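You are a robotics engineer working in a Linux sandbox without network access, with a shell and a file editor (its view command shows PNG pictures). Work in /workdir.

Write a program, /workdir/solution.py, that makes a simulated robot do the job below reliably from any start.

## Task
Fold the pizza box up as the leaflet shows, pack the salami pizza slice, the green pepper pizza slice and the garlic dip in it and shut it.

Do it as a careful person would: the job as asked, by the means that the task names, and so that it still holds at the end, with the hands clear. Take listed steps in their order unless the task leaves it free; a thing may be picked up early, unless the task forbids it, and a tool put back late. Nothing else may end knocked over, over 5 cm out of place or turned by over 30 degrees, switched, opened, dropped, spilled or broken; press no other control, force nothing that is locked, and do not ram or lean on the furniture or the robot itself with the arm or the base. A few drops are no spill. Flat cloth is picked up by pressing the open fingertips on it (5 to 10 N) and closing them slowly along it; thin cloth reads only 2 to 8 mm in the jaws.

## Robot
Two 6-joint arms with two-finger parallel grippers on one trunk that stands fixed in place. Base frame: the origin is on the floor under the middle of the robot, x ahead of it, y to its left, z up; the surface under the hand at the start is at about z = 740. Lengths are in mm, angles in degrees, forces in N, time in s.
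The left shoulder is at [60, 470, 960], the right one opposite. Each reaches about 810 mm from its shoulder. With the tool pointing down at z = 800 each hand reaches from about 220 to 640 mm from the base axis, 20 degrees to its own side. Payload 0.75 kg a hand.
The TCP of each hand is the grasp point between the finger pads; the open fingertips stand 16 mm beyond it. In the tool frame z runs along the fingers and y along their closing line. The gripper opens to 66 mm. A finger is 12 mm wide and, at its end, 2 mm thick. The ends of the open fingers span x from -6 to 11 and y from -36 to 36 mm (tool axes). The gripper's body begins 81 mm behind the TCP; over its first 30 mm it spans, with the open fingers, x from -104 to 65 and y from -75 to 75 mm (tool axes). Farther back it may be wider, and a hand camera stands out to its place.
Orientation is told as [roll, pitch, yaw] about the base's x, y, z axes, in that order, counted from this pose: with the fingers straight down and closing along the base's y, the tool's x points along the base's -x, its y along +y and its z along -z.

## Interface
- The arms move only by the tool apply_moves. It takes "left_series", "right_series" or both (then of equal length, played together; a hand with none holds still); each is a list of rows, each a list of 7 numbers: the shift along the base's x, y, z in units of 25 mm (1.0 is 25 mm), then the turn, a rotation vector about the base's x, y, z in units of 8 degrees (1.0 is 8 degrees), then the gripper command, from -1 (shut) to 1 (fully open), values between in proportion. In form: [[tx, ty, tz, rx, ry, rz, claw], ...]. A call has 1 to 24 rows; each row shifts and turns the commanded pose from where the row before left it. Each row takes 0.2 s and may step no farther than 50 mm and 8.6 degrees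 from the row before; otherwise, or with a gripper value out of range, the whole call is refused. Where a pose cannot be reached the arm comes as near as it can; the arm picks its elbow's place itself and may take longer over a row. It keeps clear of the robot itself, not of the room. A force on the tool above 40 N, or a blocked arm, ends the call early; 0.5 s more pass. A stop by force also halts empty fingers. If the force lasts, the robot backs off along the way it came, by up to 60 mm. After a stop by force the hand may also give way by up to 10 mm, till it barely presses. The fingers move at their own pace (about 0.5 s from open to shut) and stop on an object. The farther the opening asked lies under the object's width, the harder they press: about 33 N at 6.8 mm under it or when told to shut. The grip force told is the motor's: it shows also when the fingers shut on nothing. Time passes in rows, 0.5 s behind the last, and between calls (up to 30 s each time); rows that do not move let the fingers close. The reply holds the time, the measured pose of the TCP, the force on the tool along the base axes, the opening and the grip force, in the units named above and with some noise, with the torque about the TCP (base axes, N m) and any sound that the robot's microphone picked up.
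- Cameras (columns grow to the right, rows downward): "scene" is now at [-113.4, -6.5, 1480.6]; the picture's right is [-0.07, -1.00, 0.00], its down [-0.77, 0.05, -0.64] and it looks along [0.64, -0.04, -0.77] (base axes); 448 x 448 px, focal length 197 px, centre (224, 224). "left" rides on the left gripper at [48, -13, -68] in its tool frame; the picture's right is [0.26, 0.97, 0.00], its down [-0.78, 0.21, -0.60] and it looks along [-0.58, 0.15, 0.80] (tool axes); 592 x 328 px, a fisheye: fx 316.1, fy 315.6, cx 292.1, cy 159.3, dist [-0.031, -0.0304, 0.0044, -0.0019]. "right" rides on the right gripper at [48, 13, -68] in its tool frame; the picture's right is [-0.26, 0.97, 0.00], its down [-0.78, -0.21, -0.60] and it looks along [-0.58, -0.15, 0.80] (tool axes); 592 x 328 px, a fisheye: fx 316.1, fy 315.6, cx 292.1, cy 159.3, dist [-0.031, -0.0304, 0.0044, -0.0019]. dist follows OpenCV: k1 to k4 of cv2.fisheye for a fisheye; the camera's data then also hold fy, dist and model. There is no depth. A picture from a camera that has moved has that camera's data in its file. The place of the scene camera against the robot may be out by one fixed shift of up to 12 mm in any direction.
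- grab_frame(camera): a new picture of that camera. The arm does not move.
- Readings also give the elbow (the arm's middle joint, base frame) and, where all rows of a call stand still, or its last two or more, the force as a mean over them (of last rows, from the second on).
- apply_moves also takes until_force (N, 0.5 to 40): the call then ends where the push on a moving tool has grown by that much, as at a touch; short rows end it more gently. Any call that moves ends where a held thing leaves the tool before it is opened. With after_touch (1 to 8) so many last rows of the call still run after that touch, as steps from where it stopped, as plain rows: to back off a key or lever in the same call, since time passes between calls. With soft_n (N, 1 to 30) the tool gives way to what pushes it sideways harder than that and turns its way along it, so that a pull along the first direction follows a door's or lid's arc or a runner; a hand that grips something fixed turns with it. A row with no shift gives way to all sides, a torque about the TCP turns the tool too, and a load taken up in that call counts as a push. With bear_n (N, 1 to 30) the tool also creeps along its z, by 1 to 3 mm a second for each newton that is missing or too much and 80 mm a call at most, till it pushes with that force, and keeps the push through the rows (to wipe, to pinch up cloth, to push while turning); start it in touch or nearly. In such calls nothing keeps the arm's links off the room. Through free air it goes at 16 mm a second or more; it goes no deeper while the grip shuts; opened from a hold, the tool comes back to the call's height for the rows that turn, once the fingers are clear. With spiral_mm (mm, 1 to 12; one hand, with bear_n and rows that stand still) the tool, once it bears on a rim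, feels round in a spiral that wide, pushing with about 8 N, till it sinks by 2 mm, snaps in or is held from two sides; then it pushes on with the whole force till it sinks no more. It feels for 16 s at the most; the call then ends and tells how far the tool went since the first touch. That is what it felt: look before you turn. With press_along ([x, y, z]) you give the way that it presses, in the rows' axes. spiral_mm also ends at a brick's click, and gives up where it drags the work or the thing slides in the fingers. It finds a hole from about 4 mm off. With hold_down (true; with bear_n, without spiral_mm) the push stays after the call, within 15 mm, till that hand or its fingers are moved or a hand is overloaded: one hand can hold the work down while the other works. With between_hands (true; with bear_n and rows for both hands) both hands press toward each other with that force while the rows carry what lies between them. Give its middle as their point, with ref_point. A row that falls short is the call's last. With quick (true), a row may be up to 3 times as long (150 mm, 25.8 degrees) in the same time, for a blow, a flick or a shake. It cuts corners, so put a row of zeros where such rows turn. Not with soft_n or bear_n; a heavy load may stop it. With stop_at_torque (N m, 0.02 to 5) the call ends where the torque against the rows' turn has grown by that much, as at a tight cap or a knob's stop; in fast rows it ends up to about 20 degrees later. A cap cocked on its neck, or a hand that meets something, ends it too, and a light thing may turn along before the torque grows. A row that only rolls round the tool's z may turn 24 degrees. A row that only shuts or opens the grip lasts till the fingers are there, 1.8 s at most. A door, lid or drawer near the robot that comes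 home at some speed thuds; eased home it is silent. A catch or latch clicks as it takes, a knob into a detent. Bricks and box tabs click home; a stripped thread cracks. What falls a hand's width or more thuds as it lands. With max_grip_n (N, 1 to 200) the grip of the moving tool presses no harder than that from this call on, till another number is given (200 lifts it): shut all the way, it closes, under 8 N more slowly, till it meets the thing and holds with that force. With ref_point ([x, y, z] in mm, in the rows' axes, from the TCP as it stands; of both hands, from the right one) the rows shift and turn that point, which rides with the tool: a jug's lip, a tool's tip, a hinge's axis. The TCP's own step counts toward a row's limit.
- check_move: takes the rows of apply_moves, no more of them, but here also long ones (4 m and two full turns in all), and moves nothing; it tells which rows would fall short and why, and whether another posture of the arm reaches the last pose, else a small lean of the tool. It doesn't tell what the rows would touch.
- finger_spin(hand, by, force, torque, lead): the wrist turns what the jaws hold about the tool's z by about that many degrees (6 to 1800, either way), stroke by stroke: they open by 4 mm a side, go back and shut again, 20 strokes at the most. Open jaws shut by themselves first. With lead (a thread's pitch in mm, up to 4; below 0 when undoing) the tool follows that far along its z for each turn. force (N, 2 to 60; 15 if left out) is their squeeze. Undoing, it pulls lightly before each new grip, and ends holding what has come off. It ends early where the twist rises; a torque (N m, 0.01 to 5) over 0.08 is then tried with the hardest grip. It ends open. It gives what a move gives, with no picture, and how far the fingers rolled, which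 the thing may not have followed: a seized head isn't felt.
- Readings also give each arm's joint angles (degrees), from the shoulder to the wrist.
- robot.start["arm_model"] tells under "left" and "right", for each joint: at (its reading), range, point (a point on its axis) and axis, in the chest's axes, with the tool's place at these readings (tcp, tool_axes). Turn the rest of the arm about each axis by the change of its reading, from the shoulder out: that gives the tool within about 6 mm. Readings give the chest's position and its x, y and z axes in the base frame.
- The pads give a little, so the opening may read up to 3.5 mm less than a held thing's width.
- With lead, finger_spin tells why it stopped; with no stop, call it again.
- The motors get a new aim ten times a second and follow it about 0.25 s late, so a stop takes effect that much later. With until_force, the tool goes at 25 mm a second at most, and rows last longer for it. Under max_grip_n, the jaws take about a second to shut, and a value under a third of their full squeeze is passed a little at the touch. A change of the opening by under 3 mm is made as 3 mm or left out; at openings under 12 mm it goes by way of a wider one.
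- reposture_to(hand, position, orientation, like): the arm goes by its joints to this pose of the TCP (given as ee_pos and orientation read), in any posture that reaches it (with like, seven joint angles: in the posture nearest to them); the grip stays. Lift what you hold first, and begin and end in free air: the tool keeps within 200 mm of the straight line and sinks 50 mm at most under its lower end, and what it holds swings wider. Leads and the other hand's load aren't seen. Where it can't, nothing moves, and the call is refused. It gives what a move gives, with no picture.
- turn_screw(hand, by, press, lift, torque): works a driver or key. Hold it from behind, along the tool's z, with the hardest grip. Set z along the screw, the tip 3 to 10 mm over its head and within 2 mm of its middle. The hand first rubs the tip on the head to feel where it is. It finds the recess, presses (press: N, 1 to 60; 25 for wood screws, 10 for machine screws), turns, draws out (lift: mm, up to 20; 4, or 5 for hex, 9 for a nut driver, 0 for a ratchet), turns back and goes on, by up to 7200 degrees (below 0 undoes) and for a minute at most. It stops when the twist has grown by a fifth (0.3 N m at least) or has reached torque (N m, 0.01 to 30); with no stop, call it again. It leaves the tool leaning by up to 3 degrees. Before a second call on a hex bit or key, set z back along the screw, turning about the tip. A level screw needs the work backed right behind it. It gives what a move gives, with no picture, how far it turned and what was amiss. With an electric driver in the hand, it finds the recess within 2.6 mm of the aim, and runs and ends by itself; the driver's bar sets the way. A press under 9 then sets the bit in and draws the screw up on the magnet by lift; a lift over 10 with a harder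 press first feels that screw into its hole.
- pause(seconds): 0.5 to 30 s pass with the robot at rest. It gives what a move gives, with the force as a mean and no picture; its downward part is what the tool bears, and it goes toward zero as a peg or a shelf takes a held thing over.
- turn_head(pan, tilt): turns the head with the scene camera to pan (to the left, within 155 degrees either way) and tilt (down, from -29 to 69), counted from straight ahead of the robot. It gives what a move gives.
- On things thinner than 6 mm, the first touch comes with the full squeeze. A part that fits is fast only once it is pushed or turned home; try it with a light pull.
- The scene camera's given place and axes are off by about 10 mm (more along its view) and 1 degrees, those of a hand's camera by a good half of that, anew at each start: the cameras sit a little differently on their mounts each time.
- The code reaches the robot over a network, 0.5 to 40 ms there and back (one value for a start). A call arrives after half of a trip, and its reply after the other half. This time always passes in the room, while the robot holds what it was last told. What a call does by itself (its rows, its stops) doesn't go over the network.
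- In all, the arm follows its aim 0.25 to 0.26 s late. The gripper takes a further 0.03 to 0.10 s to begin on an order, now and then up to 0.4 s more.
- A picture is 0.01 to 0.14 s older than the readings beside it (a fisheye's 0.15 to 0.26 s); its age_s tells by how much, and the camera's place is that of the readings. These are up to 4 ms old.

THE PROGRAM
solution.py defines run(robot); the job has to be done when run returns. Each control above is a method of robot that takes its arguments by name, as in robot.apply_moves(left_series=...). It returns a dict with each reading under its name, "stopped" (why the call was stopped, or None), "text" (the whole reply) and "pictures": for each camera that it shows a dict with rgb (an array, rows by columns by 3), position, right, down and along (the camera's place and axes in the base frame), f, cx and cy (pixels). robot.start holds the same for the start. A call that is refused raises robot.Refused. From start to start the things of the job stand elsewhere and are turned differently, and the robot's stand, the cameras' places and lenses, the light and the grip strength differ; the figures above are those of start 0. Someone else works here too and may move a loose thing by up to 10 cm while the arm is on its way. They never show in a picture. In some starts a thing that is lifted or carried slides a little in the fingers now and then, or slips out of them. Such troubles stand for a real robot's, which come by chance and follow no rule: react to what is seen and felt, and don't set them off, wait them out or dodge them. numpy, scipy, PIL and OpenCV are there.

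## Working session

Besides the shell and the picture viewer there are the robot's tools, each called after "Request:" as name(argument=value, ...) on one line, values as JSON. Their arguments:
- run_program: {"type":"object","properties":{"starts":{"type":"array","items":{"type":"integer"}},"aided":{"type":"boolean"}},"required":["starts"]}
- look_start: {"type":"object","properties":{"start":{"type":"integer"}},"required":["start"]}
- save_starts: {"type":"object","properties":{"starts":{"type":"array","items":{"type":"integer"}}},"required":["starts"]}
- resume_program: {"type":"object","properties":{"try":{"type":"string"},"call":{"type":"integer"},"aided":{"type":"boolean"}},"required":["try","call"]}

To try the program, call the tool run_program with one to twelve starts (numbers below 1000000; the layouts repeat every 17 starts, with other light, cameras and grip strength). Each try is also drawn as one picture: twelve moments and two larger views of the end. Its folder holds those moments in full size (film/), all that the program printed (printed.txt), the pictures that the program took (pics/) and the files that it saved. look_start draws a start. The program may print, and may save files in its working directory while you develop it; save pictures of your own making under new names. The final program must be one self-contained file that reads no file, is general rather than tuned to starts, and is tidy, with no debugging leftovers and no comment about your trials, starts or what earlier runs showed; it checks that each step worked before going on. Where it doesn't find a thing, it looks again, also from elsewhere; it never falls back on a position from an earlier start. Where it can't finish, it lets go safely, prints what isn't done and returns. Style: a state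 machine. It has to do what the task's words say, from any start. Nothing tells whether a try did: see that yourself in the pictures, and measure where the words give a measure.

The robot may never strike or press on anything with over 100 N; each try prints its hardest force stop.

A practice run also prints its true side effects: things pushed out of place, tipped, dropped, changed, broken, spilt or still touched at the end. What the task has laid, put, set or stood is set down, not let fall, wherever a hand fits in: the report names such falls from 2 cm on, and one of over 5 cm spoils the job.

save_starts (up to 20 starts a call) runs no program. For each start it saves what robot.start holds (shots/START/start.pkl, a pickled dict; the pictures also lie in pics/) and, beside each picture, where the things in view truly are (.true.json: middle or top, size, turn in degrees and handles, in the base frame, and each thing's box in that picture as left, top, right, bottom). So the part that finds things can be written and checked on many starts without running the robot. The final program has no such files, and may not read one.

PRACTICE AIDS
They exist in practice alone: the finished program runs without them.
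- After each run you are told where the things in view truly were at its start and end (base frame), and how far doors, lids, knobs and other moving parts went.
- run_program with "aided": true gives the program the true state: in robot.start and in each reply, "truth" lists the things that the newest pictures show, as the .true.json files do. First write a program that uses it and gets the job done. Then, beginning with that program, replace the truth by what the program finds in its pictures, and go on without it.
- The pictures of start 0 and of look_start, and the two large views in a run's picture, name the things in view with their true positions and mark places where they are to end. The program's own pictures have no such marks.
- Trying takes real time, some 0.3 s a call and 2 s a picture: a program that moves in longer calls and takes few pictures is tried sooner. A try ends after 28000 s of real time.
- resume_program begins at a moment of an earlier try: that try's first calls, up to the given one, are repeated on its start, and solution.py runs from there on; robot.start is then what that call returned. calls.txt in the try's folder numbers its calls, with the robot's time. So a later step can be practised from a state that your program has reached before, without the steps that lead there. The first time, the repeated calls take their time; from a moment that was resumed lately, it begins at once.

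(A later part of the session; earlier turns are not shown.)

View /tmp/a.png

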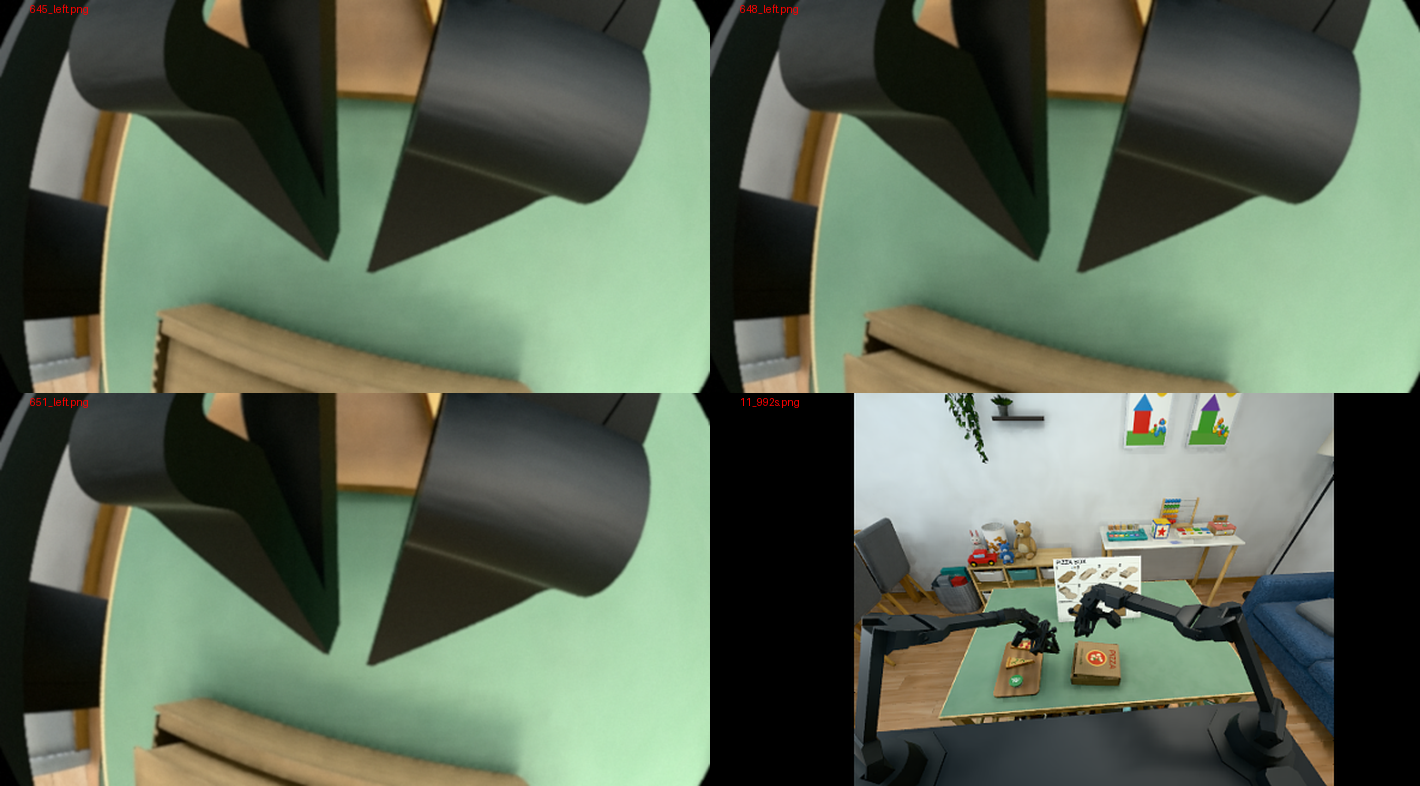

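```bash
cd /workdir; ls; wc -l src/*.py dev/aid.py; cat src/a_geom.py src/b_box.py
```

```text
__pycache__
dev
pics
runs
shots
solution.py
src
start0
  159 src/a_geom.py
   80 src/b_box.py
  244 src/c_est.py
  165 src/d_hand.py
  188 src/e_flap.py
  207 src/f_tray.py
   70 src/g_lid.py
  110 dev/aid.py
 1223 total
import math

import cv2
import numpy as np
from scipy.ndimage import map_coordinates
from scipy.optimize import least_squares

# ---------------------------------------------------------------- geometry

TABLE = 740.0
UP = np.array([0.0, 0.0, 1.0])
DOWNWARD = np.diag([-1.0, 1.0, -1.0])


def vec(*values):
    return np.array(values, float)


def norm(v):
    return float(np.linalg.norm(v))


def unit(v):
    return v / (np.linalg.norm(v, axis=-1, keepdims=True) + 1e-12)


def cos(degrees):
    return math.cos(math.radians(degrees))


def sin(degrees):
    return math.sin(math.radians(degrees))


def wrap(degrees):
    return (degrees + 180.0) % 360.0 - 180.0


def rot(v):
    """Rotation matrix of a rotation vector in degrees."""
    return cv2.Rodrigues(np.radians(np.asarray(v, float)))[0]


def rotvec(R):
    return np.degrees(cv2.Rodrigues(np.ascontiguousarray(R))[0].ravel())


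def rot_z(a):
    c, s = cos(a), sin(a)
    return np.array([[c, -s, 0], [s, c, 0], [0, 0, 1.0]])


def rot_y(a):
    c, s = cos(a), sin(a)
    return np.array([[c, 0, s], [0, 1.0, 0], [-s, 0, c]])


def from_rpy(o):
    return rot_z(o[2]) @ rot_y(o[1]) @ rot([o[0], 0, 0]) @ DOWNWARD


class View:
    """A picture with the place and the lens of its camera."""

    def __init__(self, pic):
        self.rgb = pic['rgb']
        self.height, self.width = self.rgb.shape[:2]
        self.focal = vec(pic['f'], pic.get('fy', pic['f']))
        self.centre = vec(pic['cx'], pic['cy'])
        self.dist = pic['dist'] if pic.get('model') == 'fisheye' else None
        self.place = np.array(pic['position'], float)
        self.axes = np.array([pic['right'], pic['down'], pic['along']], float)
        self.colour = cv2.GaussianBlur(self.rgb.astype(np.float32), (0, 0), 0.8)
        red, green = self.colour[..., 0], self.colour[..., 1]
        self.warmth = (red - green) / (red + green + 10)
        self.light = self.colour.max(2)

    def bend(self, t):
        k, t2 = self.dist, t * t
        return t * (1 + t2 * (k[0] + t2 * (k[1] + t2 * (k[2] + t2 * k[3]))))

    def project(self, points):
        c = (np.asarray(points, float) - self.place) @ self.axes.T
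        if self.dist is None:
            scale = 1 / np.maximum(c[..., 2], 1e-3)
        else:
            r = np.hypot(c[..., 0], c[..., 1]) + 1e-9
            scale = self.bend(np.minimum(np.arctan2(r, c[..., 2]), 1.35)) / r
        return self.centre + self.focal * c[..., :2] * scale[..., None]

    def rays(self, pixels):
        xy = (np.asarray(pixels, float) - self.centre) / self.focal
        r = np.linalg.norm(xy, axis=-1, keepdims=True) + 1e-9
        if self.dist is None:
            t = np.arctan(r)
        else:
            t = r.copy()
            for _ in range(12):
                t = np.minimum(t + r - self.bend(t), 1.35)
        return np.concatenate([np.sin(t) * xy / r, np.cos(t)], -1) @ self.axes

    def on_level(self, pixels, z):
        d = self.rays(pixels)
        return self.place + d * ((z - self.place[2]) / np.minimum(d[..., 2:], -1e-3))

    def shows(self, pixels, margin=3):
        x, y = pixels[..., 0], pixels[..., 1]
        return (x > margin) & (x < self.width - margin) & (y > margin) & (y < self.height - margin)


def sample(image, pixels):
    return map_coordinates(image, [pixels[..., 1] - 0.5, pixels[..., 0] - 0.5], order=1, mode='constant')


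# ---------------------------------------------------------------- arm kinematics

SIDE = {'left': 1.0, 'right': -1.0}
JOINT_LOW = vec(-170, -100, 6, -170, -100, -170)
JOINT_HIGH = vec(170, 68, 172, 170, 122, 170)


def shoulder(hand):
    return vec(60, 470 * SIDE[hand], 960)


def links(hand, q):
    """Elbow, wrist, TCP and tool axes at six joint angles."""
    m = -SIDE[hand]
    R = rot_z(m * q[0]) @ rot_y(q[1])
    elbow = shoulder(hand) + R @ vec(60, 0, 300)
    R = R @ rot_y(q[2])
    wrist = elbow + 300 * R[:, 2]
    R = R @ rot_z(m * q[3]) @ rot_y(q[4]) @ rot_z(m * q[5])
    return elbow, wrist, wrist + 199.8 * R[:, 2], R


def forward(hand, q):
    return links(hand, q)[2:]


def inverse(hand, p, R, like=(0, 0, 90, 0, 90, 0)):
    """Joint angles for a pose of the TCP, or None beyond the arm's length."""
    m, upper, lower = -SIDE[hand], math.hypot(60, 300), 300.0
    w = p - 199.8 * R[:, 2] - shoulder(hand)
    d = norm(w)
    if not 60 < d < upper + lower:
        return None
    bend = math.acos((d * d - upper ** 2 - lower ** 2) / (2 * upper * lower))
    lean = math.atan2(math.hypot(w[0], w[1]), w[2]) - math.atan2(lower * math.sin(bend), upper + lower * math.cos(bend))
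    kink = math.atan2(60, 300)
    waist, a1, a2 = np.degrees([math.atan2(w[1], w[0]), lean - kink, bend + kink])
    M = (rot_z(waist) @ rot_y(a1 + a2)).T @ R
    a3, a4, a5 = np.degrees([math.atan2(M[1, 2], M[0, 2]), math.acos(min(1, max(-1, M[2, 2]))),
                             math.atan2(M[2, 1], -M[2, 0])])
    options = [wrap(vec(m * waist, a1, a2, m * (a3 + flip), sign * a4, m * (a5 + flip)))
               for flip, sign in ((0, 1), (180, -1))]
    return min(options, key=lambda q: abs(q[3] - like[3]) + 0.5 * abs(q[4] - like[4]))


# ---------------------------------------------------------------- the box

def rectangle(half_width, v0, v1):
    return [(-half_width, v0), (half_width, v0), (half_width, v1), (-half_width, v1)]


def blank_layout():
    """Panels of the flat blank: parent, a point of the crease, the way out from it, and the outline.

    The box frame has its origin in the middle of the base, v toward the lid and u to the far side.
    """
    panels = {'base': (None, (0, 0), (0, 0), rectangle(86.5, -91.5, 91.5)),
              'front': ('base', (0, -91.5), (0, -1), rectangle(88, -140.5, -91.5)),
              'top': ('front', (0, -140.5), (0, -1), rectangle(84, -147.5, -140.5)),
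              'inner': ('top', (0, -147.5), (0, -1), rectangle(84, -195.5, -147.5)),
              'back': ('base', (0, 91.5), (0, 1), rectangle(88, 91.5, 140.5)),
              'lid': ('back', (0, 140.5), (0, 1), rectangle(82, 140.5, 313.6)),
              'flap': ('lid', (0, 313.6), (0, 1), [(-77, 313.6), (77, 313.6), (65, 353.6), (-65, 353.6)])}
    for s, tag in ((1, '+'), (-1, '-')):
        def mirrored(points):
            return [(s * u, v) for u, v in points][::s]
        panels['side' + tag] = ('base', (s * 86.5, 0), (s, 0),
                                mirrored([(86.5, -88.3), (135.5, -88.3), (135.5, 88.3), (86.5, 88.3)]))
        panels['front ear' + tag] = ('side' + tag, (0, -88.3), (0, -1),
                                     mirrored([(90, -147.5), (124, -147.5), (134, -128), (134, -88.3), (90, -88.3)]))
        panels['back ear' + tag] = ('side' + tag, (0, 88.3), (0, 1),
                                    mirrored([(90, 88.3), (134, 88.3), (134, 125), (124, 143.5), (90, 143.5)]))
        panels['wing' + tag] = ('lid', (s * 82, 0), (s, 0),
                                mirrored([(82, 146), (100, 155), (113, 171), (122, 190), (122, 290), (82, 306)]))
    return panels


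PANELS = blank_layout()
CREASES = [name for name in PANELS if name != 'base']
HALF_CARD = 1.5


def outline_samples(spacing=6.0):
    points, normals, owners = [], [], []
    for index, (_, _, _, outline) in enumerate(PANELS.values()):
        corners = np.array(outline, float)
        for a, b in zip(corners, np.roll(corners, -1, 0)):
            along, count = unit(b - a), int(norm(b - a) / spacing)
            for k in range(count):
                points.append(np.r_[a + (b - a) * (k + 1) / (count + 1), 0])
                normals.append([along[1], -along[0], 0])
                owners.append(index)
    return np.array(points), np.array(normals), np.array(owners)


EDGE_POINTS, EDGE_NORMALS, EDGE_OWNERS = outline_samples()


def panel_frames(pose, angles):
    """Rotation and origin that carry each panel from the flat blank to where it is."""
    frames = {'base': (rot_z(pose[2]), vec(pose[0], pose[1], pose[3] + HALF_CARD))}
    for name, angle in zip(CREASES, angles):
        parent, point, out, _ = PANELS[name]
        R, origin = frames[parent]
        fold, point = rot(vec(out[1], -out[0], 0) * angle), vec(*point, 0)
        frames[name] = (R @ fold, origin + R @ (point - fold @ point))
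    return np.array([frames[n][0] for n in PANELS]), np.array([frames[n][1] for n in PANELS])


def card_depths(frames, place, rays, grow=0.0):
    """How far along each ray each panel is met; infinite where the ray misses it."""
    depths = np.full((len(PANELS), len(rays)), np.inf)
    for k, (R, origin, panel) in enumerate(zip(*frames, PANELS.values())):
        start, d = (place - origin) @ R, rays @ R
        corners = np.array(panel[3], float)
        along = unit(np.roll(corners, -1, 0) - corners)
        normals = np.c_[along[:, 1], -along[:, 0]]
        for level in (-HALF_CARD, 0, HALF_CARD):
            t = (level - start[2]) / np.where(abs(d[:, 2]) < 1e-6, 1e-6, d[:, 2])
            at = start[:2] + d[:, :2] * t[:, None]
            hit = ((at @ normals.T - (corners * normals).sum(1)).max(1) < grow) & (t > 0)
            depths[k, hit] = np.minimum(depths[k, hit], t[hit])
    return depths
```

```bash
cd /workdir; cat src/c_est.py src/d_hand.py
```

```text
# ---------------------------------------------------------------- where the hands and the box are

TIP = vec(2.6, 0, 16)
MOUNTS = {hand: (vec(48.5, -12.6 * s, -67.6),
                 np.array([[0.256 * s, 0.967, 0], [-0.776, 0.2055 * s, -0.596], [-0.576, 0.153 * s, 0.803]]))
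          for hand, s in SIDE.items()}


def finger_edges(opening):
    """Points on the fingers' silhouette, the edges' directions there, and a point inside each finger."""
    points, directions, inside = [], [], []
    for s in (1, -1):
        w = s * opening / 2
        for start, way, steps in ((vec(-2.3, w, 16), vec(-0.356, 0.1 * s, -1), np.arange(2, 40, 2.0)),
                                  (vec(7.6, w + 1.89 * s, 16), vec(0.202, 0.442 * s, -1), np.arange(2, 20, 1.0)),
                                  (vec(-2.3, w, 16), vec(1, 0, 0), np.arange(1.5, 9, 0.7))):
            points += [start + step * way for step in steps]
            directions += [way] * len(steps)
            inside += [vec(4, w + 2 * s, 5)] * len(steps)
    return np.array(points), np.array(directions), np.array(inside)


def image_normals(view, points, directions, inside):
    at = view.project(points)
    along = unit(view.project(points + 0.1 * directions) - at)
    normals = np.c_[along[:, 1], -along[:, 0]]
    return at, normals * np.sign(((at - view.project(inside)) * normals).sum(1))[:, None]


def mount_from_fingers(hand, view, opening):
    """Place and axes of a hand's camera in the tool frame, from the dark fingers in its picture."""
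    place, axes = MOUNTS[hand]
    u, _, vt = np.linalg.svd(axes)
    points, directions, inside = finger_edges(opening)

    def mounted(x):
        view.place, view.axes = place + x[:3], u @ vt @ rot(x[3:]).T
        return view

    _, normals = image_normals(mounted(np.zeros(6)), points, directions, inside)
    shifts = np.stack(np.meshgrid(*[np.arange(-16.5, 17, 1.5)] * 3), -1).reshape(-1, 3)
    at = view.project(points[None] - shifts[:, None])
    soft = cv2.GaussianBlur(np.minimum(view.light, 130), (0, 0), 2.5)
    contrast = (sample(soft, at + 3 * normals) - sample(soft, at - 3 * normals)) * view.shows(at, 5)
    x = np.r_[shifts[contrast.mean(1).argmax()], 0, 0, 0]
    for reach in (6, 4, 2):
        at, normals = image_normals(mounted(x), points, directions, inside)
        steps = np.arange(-reach - 1, reach + 1.01, 0.25)
        line = sample(view.light, at[:, None] + normals[:, None] * steps[:, None])
        rise = line[:, 8:] - line[:, :-8]
        found = (rise.max(1) > 15) & view.shows(at, reach + 2)
        edge = at + normals * steps[4:-4][rise.argmax(1)][:, None]
        x = least_squares(lambda y: np.r_[((mounted(y).project(points) - edge) * normals).sum(1) * found,
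                                          y[:3] / 10, y[3:]], x, loss='cauchy', f_scale=0.7).x
    return mounted(x).place, view.axes


class Belief:
    """A Kalman filter over the arms' joint errors, the camera mounts, the box's pose and its creases."""

    OFFSETS = {'left': slice(0, 6), 'right': slice(18, 24)}
    SLACK = {'left': slice(6, 12), 'right': slice(24, 30)}
    MOUNT = {'left': slice(12, 18), 'right': slice(30, 36)}
    POSE, ANGLES = slice(36, 40), slice(40, 54)
    SLACK_SPREAD = vec(0.15, 0.15, 0.2, 0.35, 0.45, 0.25)

    def __init__(self):
        self.x = np.zeros(54)
        self.x[39] = TABLE
        self.cov = np.diag(np.r_[np.zeros(36), 1, 1, 1, 1.5, np.full(14, 0.1)] ** 2)
        self.mounts, self.last_joints = {}, {}
        for hand in SIDE:
            q = inverse(hand, vec(400, 200 * SIDE[hand], 800), DOWNWARD)
            J = np.array([forward(hand, q + d)[0] - forward(hand, q)[0] for d in np.eye(6)]).T
            prior = np.diag(vec(2.5, 1.5, 2, 5, 3, 5) ** -2) + J.T @ J / 7.0 ** 2
            self.cov[self.OFFSETS[hand], self.OFFSETS[hand]] = np.linalg.inv(prior)
            self.cov[self.SLACK[hand], self.SLACK[hand]] = np.diag(self.SLACK_SPREAD ** 2)
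            self.cov[self.MOUNT[hand], self.MOUNT[hand]] = np.diag(vec(0.4, 0.4, 2.0, 0.5, 0.5, 0.5) ** 2)

    def joint_error(self, hand, x=None):
        x = self.x if x is None else x
        return x[self.OFFSETS[hand]] + x[self.SLACK[hand]]

    def aim_camera(self, view, hand, q, x):
        p, R = forward(hand, q + self.joint_error(hand, x))
        place, axes = self.mounts[hand]
        shift, swing = x[self.MOUNT[hand]][:3], rot(x[self.MOUNT[hand]][3:])
        place = TIP + swing @ (place - TIP) + vec(shift[0], shift[1], 0) + shift[2] * unit(place - TIP)
        view.place, view.axes = p + R @ place, axes @ swing.T @ R.T

    def frames(self, x=None):
        x = self.x if x is None else x
        return panel_frames(x[self.POSE], x[self.ANGLES])

    def direction(self, local):
        return rot_z(self.x[38]) @ local

    def place(self, local):
        return self.x[[36, 37, 39]] + self.direction(local)

    def local(self, point):
        return (point - self.x[[36, 37, 39]]) @ rot_z(self.x[38])

    def panel(self, name, **changes):
        """Rotation and origin of a panel, with some creases at other angles than they have."""
        angles = [changes.get(crease, self.angle(crease)) for crease in CREASES]
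        turns, origins = panel_frames(self.x[self.POSE], angles)
        k = list(PANELS).index(name)
        return turns[k], origins[k]

    def angle(self, crease):
        return self.x[40 + CREASES.index(crease)]

    def spread(self, crease):
        k = 40 + CREASES.index(crease)
        return math.sqrt(self.cov[k, k])

    def assume(self, index, value, spread):
        self.x[index] = value
        self.cov[index, :] = self.cov[:, index] = 0
        self.cov[index, index] = spread ** 2

    def expect(self, crease, angle, spread):
        self.assume(40 + CREASES.index(crease), angle, spread)

    def loosen(self, mm, degrees):
        self.cov[[36, 37, 38], [36, 37, 38]] += vec(mm, mm, degrees) ** 2

    def forget_slack(self, hand, q):
        """The play in the gears settles anew as the joints turn."""
        keep = math.exp(-norm(q - self.last_joints.get(hand, q)) / 25 - 0.05)
        part = self.SLACK[hand]
        self.x[part] *= keep
        self.cov[part, :] *= keep
        self.cov[:, part] *= keep
        self.cov[part, part] += np.diag(self.SLACK_SPREAD ** 2) * (1 - keep ** 2)
        self.last_joints[hand] = q

    def silhouette(self, view, x):
        """The outline samples that should show against the table: owners, points on the panels, pixels, normals."""
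        turns, origins = frames = self.frames(x)
        R = turns[EDGE_OWNERS]
        points = np.einsum('nij,nj->ni', R, EDGE_POINTS) + origins[EDGE_OWNERS]
        outward = np.einsum('nij,nj->ni', R, EDGE_NORMALS)
        at, normals = image_normals(view, points, np.cross(outward, R[:, :, 2]), points - outward)
        face = np.sign(((view.project(points + R[:, :, 2]) - at) * normals).sum(1)) * HALF_CARD
        at = view.project(points + R[:, :, 2] * face[:, None])
        keep = view.shows(at, -60) & (unit(points - view.place) @ view.axes[2] > 0.3)
        for gap in (1.5, 5):
            rays = view.rays(at + gap * normals)
            keep &= np.isinf(card_depths(frames, view.place, rays).min(0)) & (rays[:, 2] < -0.05)
        return EDGE_OWNERS[keep], (EDGE_POINTS + UP * face[:, None])[keep], at[keep], normals[keep]

    def linearise(self, view, hand, q, x, basis):
        """The silhouette at x, and how its pixels move along each column of the basis."""
        self.aim_camera(view, hand, q, x)
        owners, local, at, normals = self.silhouette(view, x)
        motion = np.zeros((len(at), 2, basis.shape[1]))
        for k, column in enumerate(basis.T):
            y = x + 0.01 * column
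            self.aim_camera(view, hand, q, y)
            turns, origins = self.frames(y)
            motion[:, :, k] = (view.project(np.einsum('nij,nj->ni', turns[owners], local) + origins[owners]) - at) * 100
        self.aim_camera(view, hand, q, x)
        return owners, at, normals, motion

    def observe(self, view, hand, q):
        """Fit the card's outline to a hand's picture; returns the share of it that was found and its size."""
        self.forget_slack(hand, q)
        values, vectors = np.linalg.eigh(self.cov)
        root = vectors * np.sqrt(np.maximum(values, 1e-12))
        card = card_mask(view)
        z = self.search(view, hand, q, root, card)
        for reach in (12, 7, 4, 3):
            owners, at, normals, motion = self.linearise(view, hand, q, self.x + root @ z, root)
            found, miss, telling = find_edges(view, card, at, normals, reach)
            J = np.einsum('ni,nik->nk', normals, motion)[found]
            step = np.zeros(len(z))
            for _ in range(6):
                weight = 0.35 / (1 + ((miss[found] - J @ step) / (reach / 3)) ** 2) / (reach / 3) ** 2
                information = np.eye(len(z)) + J.T @ (J * weight[:, None])
                step = np.linalg.solve(information, J.T @ (weight * miss[found]) - z)
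            z = z + step
        agree = np.zeros(len(at), bool)
        agree[found] = abs(miss[found] - J @ step) < 1.8
        fit = Fit(self.x + root @ z, root @ np.linalg.inv(information) @ root.T, owners, agree, telling, norm(z))
        self.aim_camera(view, hand, q, fit.x)
        return fit

    def search(self, view, hand, q, root, card):
        """Coarse search of the whole prior for the state that puts card inside the outline and table outside."""
        random = np.random.default_rng(0)
        z, spread = np.zeros(len(root)), np.eye(len(root))
        for _ in range(4):
            _, at, normals, motion = self.linearise(view, hand, q, self.x + root @ z, root)
            if len(at) < 10:
                break
            at, normals, motion, start = at[::2], normals[::2], motion[::2], z
            for _ in range(3):
                steps = random.standard_normal((400, len(z))) @ spread.T + z - start
                moved = at + np.einsum('nik,mk->mni', motion, steps)
                blur = float(np.clip(np.median(((moved - at) * normals).sum(2).std(0)) / 2, 2, 14))
                soft = cv2.GaussianBlur(card, (0, 0), blur)
                score = (sample(soft, moved - blur * normals) - sample(soft, moved + blur * normals)).sum(1)
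                best = steps[np.argsort(0.5 * ((steps + start) ** 2).sum(1) - score)[:40]]
                z = start + best.mean(0)
                spread = np.linalg.cholesky(0.8 * np.cov(best.T) + 0.25 * spread @ spread.T)
        return z

    def accept(self, fit):
        self.x, self.cov = fit.x, fit.cov


class Fit:
    """The outcome of laying the box's outline over one picture."""

    def __init__(self, x, cov, owners, agree, telling, surprise):
        self.x, self.cov, self.surprise = x, cov, surprise
        self.owners, self.agree, self.telling = owners, agree, telling | agree
        self.count = int(agree.sum())
        self.share = self.count / max(1, self.telling.sum())


def card_mask(view):
    """+1 on brown card, -1 on the green table, 0 where the picture is too dark or neither."""
    mask = np.clip((view.warmth + 0.01) / 0.05, -1, 1)
    return (mask * np.clip((view.light - 55) / 25, 0, 1)).astype(np.float32)


def find_edges(view, card, at, normals, reach):
    """Along each normal: whether card gives way to table, how far off, and whether the picture could tell."""
    steps = np.arange(-reach - 2, reach + 2.1, 0.5)
    line = at[:, None] + normals[:, None] * steps[:, None]
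    warmth, kind = sample(view.warmth, line), sample(card, line)
    drop = warmth[:, 2:-6] - warmth[:, 6:-2]
    drop[(kind[:, :-8] < 0.2) | (kind[:, 8:] > -0.2)] = 0
    best = drop.argmax(1)
    near = np.clip(best[:, None] + np.arange(-2, 3), 0, drop.shape[1] - 1)
    weight = np.take_along_axis(drop, near, 1).clip(0) ** 2 + 1e-12
    miss = (steps[4:-4][near] * weight).sum(1) / weight.sum(1)
    seen = view.shows(at)
    return (drop.max(1) > 0.03) & seen, miss, seen & (abs(kind[:, [0, -1]]).min(1) > 0.5)


# ---------------------------------------------------------------- moving a hand

PLAY = vec(0.26, 0.65, 0.4, 0.15, 0.2, 0.25)
STIFFNESS = vec(72, 290, 225, 115, 125, 30)
UNBORNE = vec(13.1, 4.6, 2.6)
NO_FORCE = np.zeros(3)


class Trouble(Exception):
    """A step did not go as it should."""


class Hand:
    """One arm. Moves are asked for where things truly are; joint errors, sag and play are made up for."""

    def __init__(self, robot, belief, name):
        self.robot, self.belief, self.name = robot, belief, name
        self.reply, self.queue = robot.start, []
        self.width = self.opening()
        self.restart()

    def restart(self):
        q = self.joints()
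        self.told = q + self.give(q, TIP, NO_FORCE)
        self.rest = self.told.copy()
        self.aim, self.force, self.at = self.pose(), NO_FORCE, TIP

    def reading(self, what):
        return self.reply[self.name + '_' + what]

    def opening(self):
        return self.reading('opening')

    def joints(self):
        rough = np.array(self.reading('joint angles'), float)[[0, 1, 3, 4, 5, 6]]
        q = inverse(self.name, np.array(self.reading('ee_pos'), float), from_rpy(self.reading('orientation')), rough)
        return q if q is not None and abs(q - rough).max() < 1 else rough

    def pose(self):
        return forward(self.name, self.joints() + self.belief.joint_error(self.name))

    def point(self, at=None):
        p, R = self.pose()
        return p + R @ (self.at if at is None else at)

    def goal(self, at=None):
        return self.aim[0] + self.aim[1] @ (self.at if at is None else at)

    def solve(self, p, R):
        q = inverse(self.name, p, R, self.told)
        if q is None or (q < JOINT_LOW).any() or (q > JOINT_HIGH).any():
            raise Trouble('the %s hand cannot reach %s' % (self.name, p.round()))
        return q

    def ease(self, poses, at=TIP):
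        """How many degrees the joints stay from their limits along these poses; negative if they cannot follow."""
        least, last = 40.0, None
        for point, R in poses:
            q = inverse(self.name, point - R @ at, R, (0, 0, 90, 0, 90, 0) if last is None else last)
            if q is None or (last is not None and abs(q - last).max() > 100) or (point - R @ at)[0] < 250:
                return -50.0
            least, last = min(least, *(q - JOINT_LOW), *(JOINT_HIGH - q), q[2] - 16, q[4] - 12), q
        return least

    def give(self, q, at, force):
        """How far the soft joints must be commanded past q to bear the arm and to push with this force."""
        def work(joints):
            elbow, wrist, p, R = links(self.name, joints)
            return ((p + R @ at) @ force + UNBORNE @ vec(elbow[2], wrist[2], p[2])) / 1000
        torque = (np.array([work(q + 0.1 * d) for d in np.eye(6)]) - work(q)) / math.radians(0.1)
        return np.degrees(torque / STIFFNESS)

    def add_row(self, q, width, force):
        self.aim, self.width, self.force = forward(self.name, q), width, force
        want = q - self.belief.joint_error(self.name) + self.give(q, self.at, force)
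        change = want - self.rest
        told = np.where(abs(change) > 0.04, want + PLAY * np.sign(change), self.told)
        told[2] = max(told[2], 13.0)
        (p0, R0), (p1, R1) = forward(self.name, self.told), forward(self.name, told)
        self.told, self.rest = told, np.clip(self.rest, told - PLAY, told + PLAY)
        row = np.r_[(p1 - p0) / 25, rotvec(R1 @ R0.T) / 8]
        parts = int(max(norm(row[:3]) / 1.95, norm(row[3:]) / 1.06)) + 1
        self.queue += [[float(v) for v in row / parts] + [float(np.clip(width / 33 - 1, -1, 1))]] * parts

    def move(self, point=None, R=None, at=None, width=None, force=NO_FORCE, rows=1, step=30.0, turn=6.0):
        """Queue a straight move of the tool point `at`."""
        self.at = self.at if at is None else at
        start, R0, width0, force0 = self.goal(), self.aim[1], self.width, self.force
        way = np.zeros(3) if point is None else point - start
        swing = np.zeros(3) if R is None else rotvec(R @ R0.T)
        width = width0 if width is None else width
        rows = max(rows, math.ceil(norm(way) / step), math.ceil(norm(swing) / turn))
        for t in np.arange(1, rows + 1) / rows:
            Rt = rot(swing * t) @ R0
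            self.add_row(self.solve(start + way * t - Rt @ self.at, Rt), width0 + (width - width0) * t,
                         force0 + (force - force0) * t)
        return self

    def swing(self, point, R, at=TIP, width=None):
        """Queue a move that is straight in the joints."""
        self.at = at
        q0, q1 = self.solve(*self.aim), self.solve(point - R @ at, R)
        (p0, R0), (p1, R1) = self.aim, forward(self.name, q1)
        rows = math.ceil(max(norm(p1 - p0) / 38, norm(rotvec(R1 @ R0.T)) / 7, abs(q1 - q0).max() / 8, 1))
        for t in np.arange(1, rows + 1) / rows:
            self.add_row(q0 + (q1 - q0) * t, self.width if width is None else width, NO_FORCE)
        return self

    def travel(self, point, R, at=TIP, width=None, height=75.0):
        """Queue a way to this pose that first rises to a height over the table and comes down from above."""
        level = TABLE + height
        if self.goal(TIP)[2] < level - 2:
            self.move(np.r_[self.goal(TIP)[:2], level], at=TIP)
        self.swing(np.r_[point[:2], max(point[2], level)], R, at, width)
        return self.move(point) if point[2] < level else self

    def run(self, free=False, **options):
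        """Play the queued rows. `free` says that they end clear of everything, so the drift can be measured."""
        rows, self.queue = self.queue, []
        for k in range(0, len(rows), 24):
            self.reply = self.robot.apply_moves(**{self.name + '_series': rows[k:k + 24]}, **options)
            if self.reply['stopped']:
                self.restart()
                raise Trouble(self.reply['stopped'])
            if 'out of reach' in self.reply['text']:
                self.restart()
                raise Trouble('the %s hand fell short' % self.name)
        if free:
            q = self.joints()
            drift = q + self.give(q, TIP, NO_FORCE) - self.rest
            self.told, self.rest = self.told + drift, self.rest + drift
        return self

    def attempt(self, **options):
        """Like run, for moves whose outcome is looked at afterwards; a stop only ends them early."""
        try:
            self.run(**options)
        except Trouble as stop:
            print('stopped:', str(stop)[:60])
            return False
        return True

    def settle(self, within=2.0):
        """Finish a move in free air close to its goal."""
        self.run()
        for _ in range(3):
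            miss = norm(self.point() - self.goal())
            if miss < within:
                break
            self.run(free=True).move().run()
            if miss > 6 and norm(self.point() - self.goal()) > 0.8 * miss:
                self.restart()
                raise Trouble('the %s hand is held up' % self.name)
        return self

    def picture(self):
        self.queue += [[0.0] * 6 + [float(np.clip(self.width / 33 - 1, -1, 1))]]
        self.run()
        view = View(self.robot.grab_frame(camera=self.name)['pictures'][self.name])
        if self.name not in self.belief.mounts:
            self.belief.mounts[self.name] = mount_from_fingers(self.name, view, self.opening())
        self.belief.aim_camera(view, self.name, self.joints(), self.belief.x)
        return view
```

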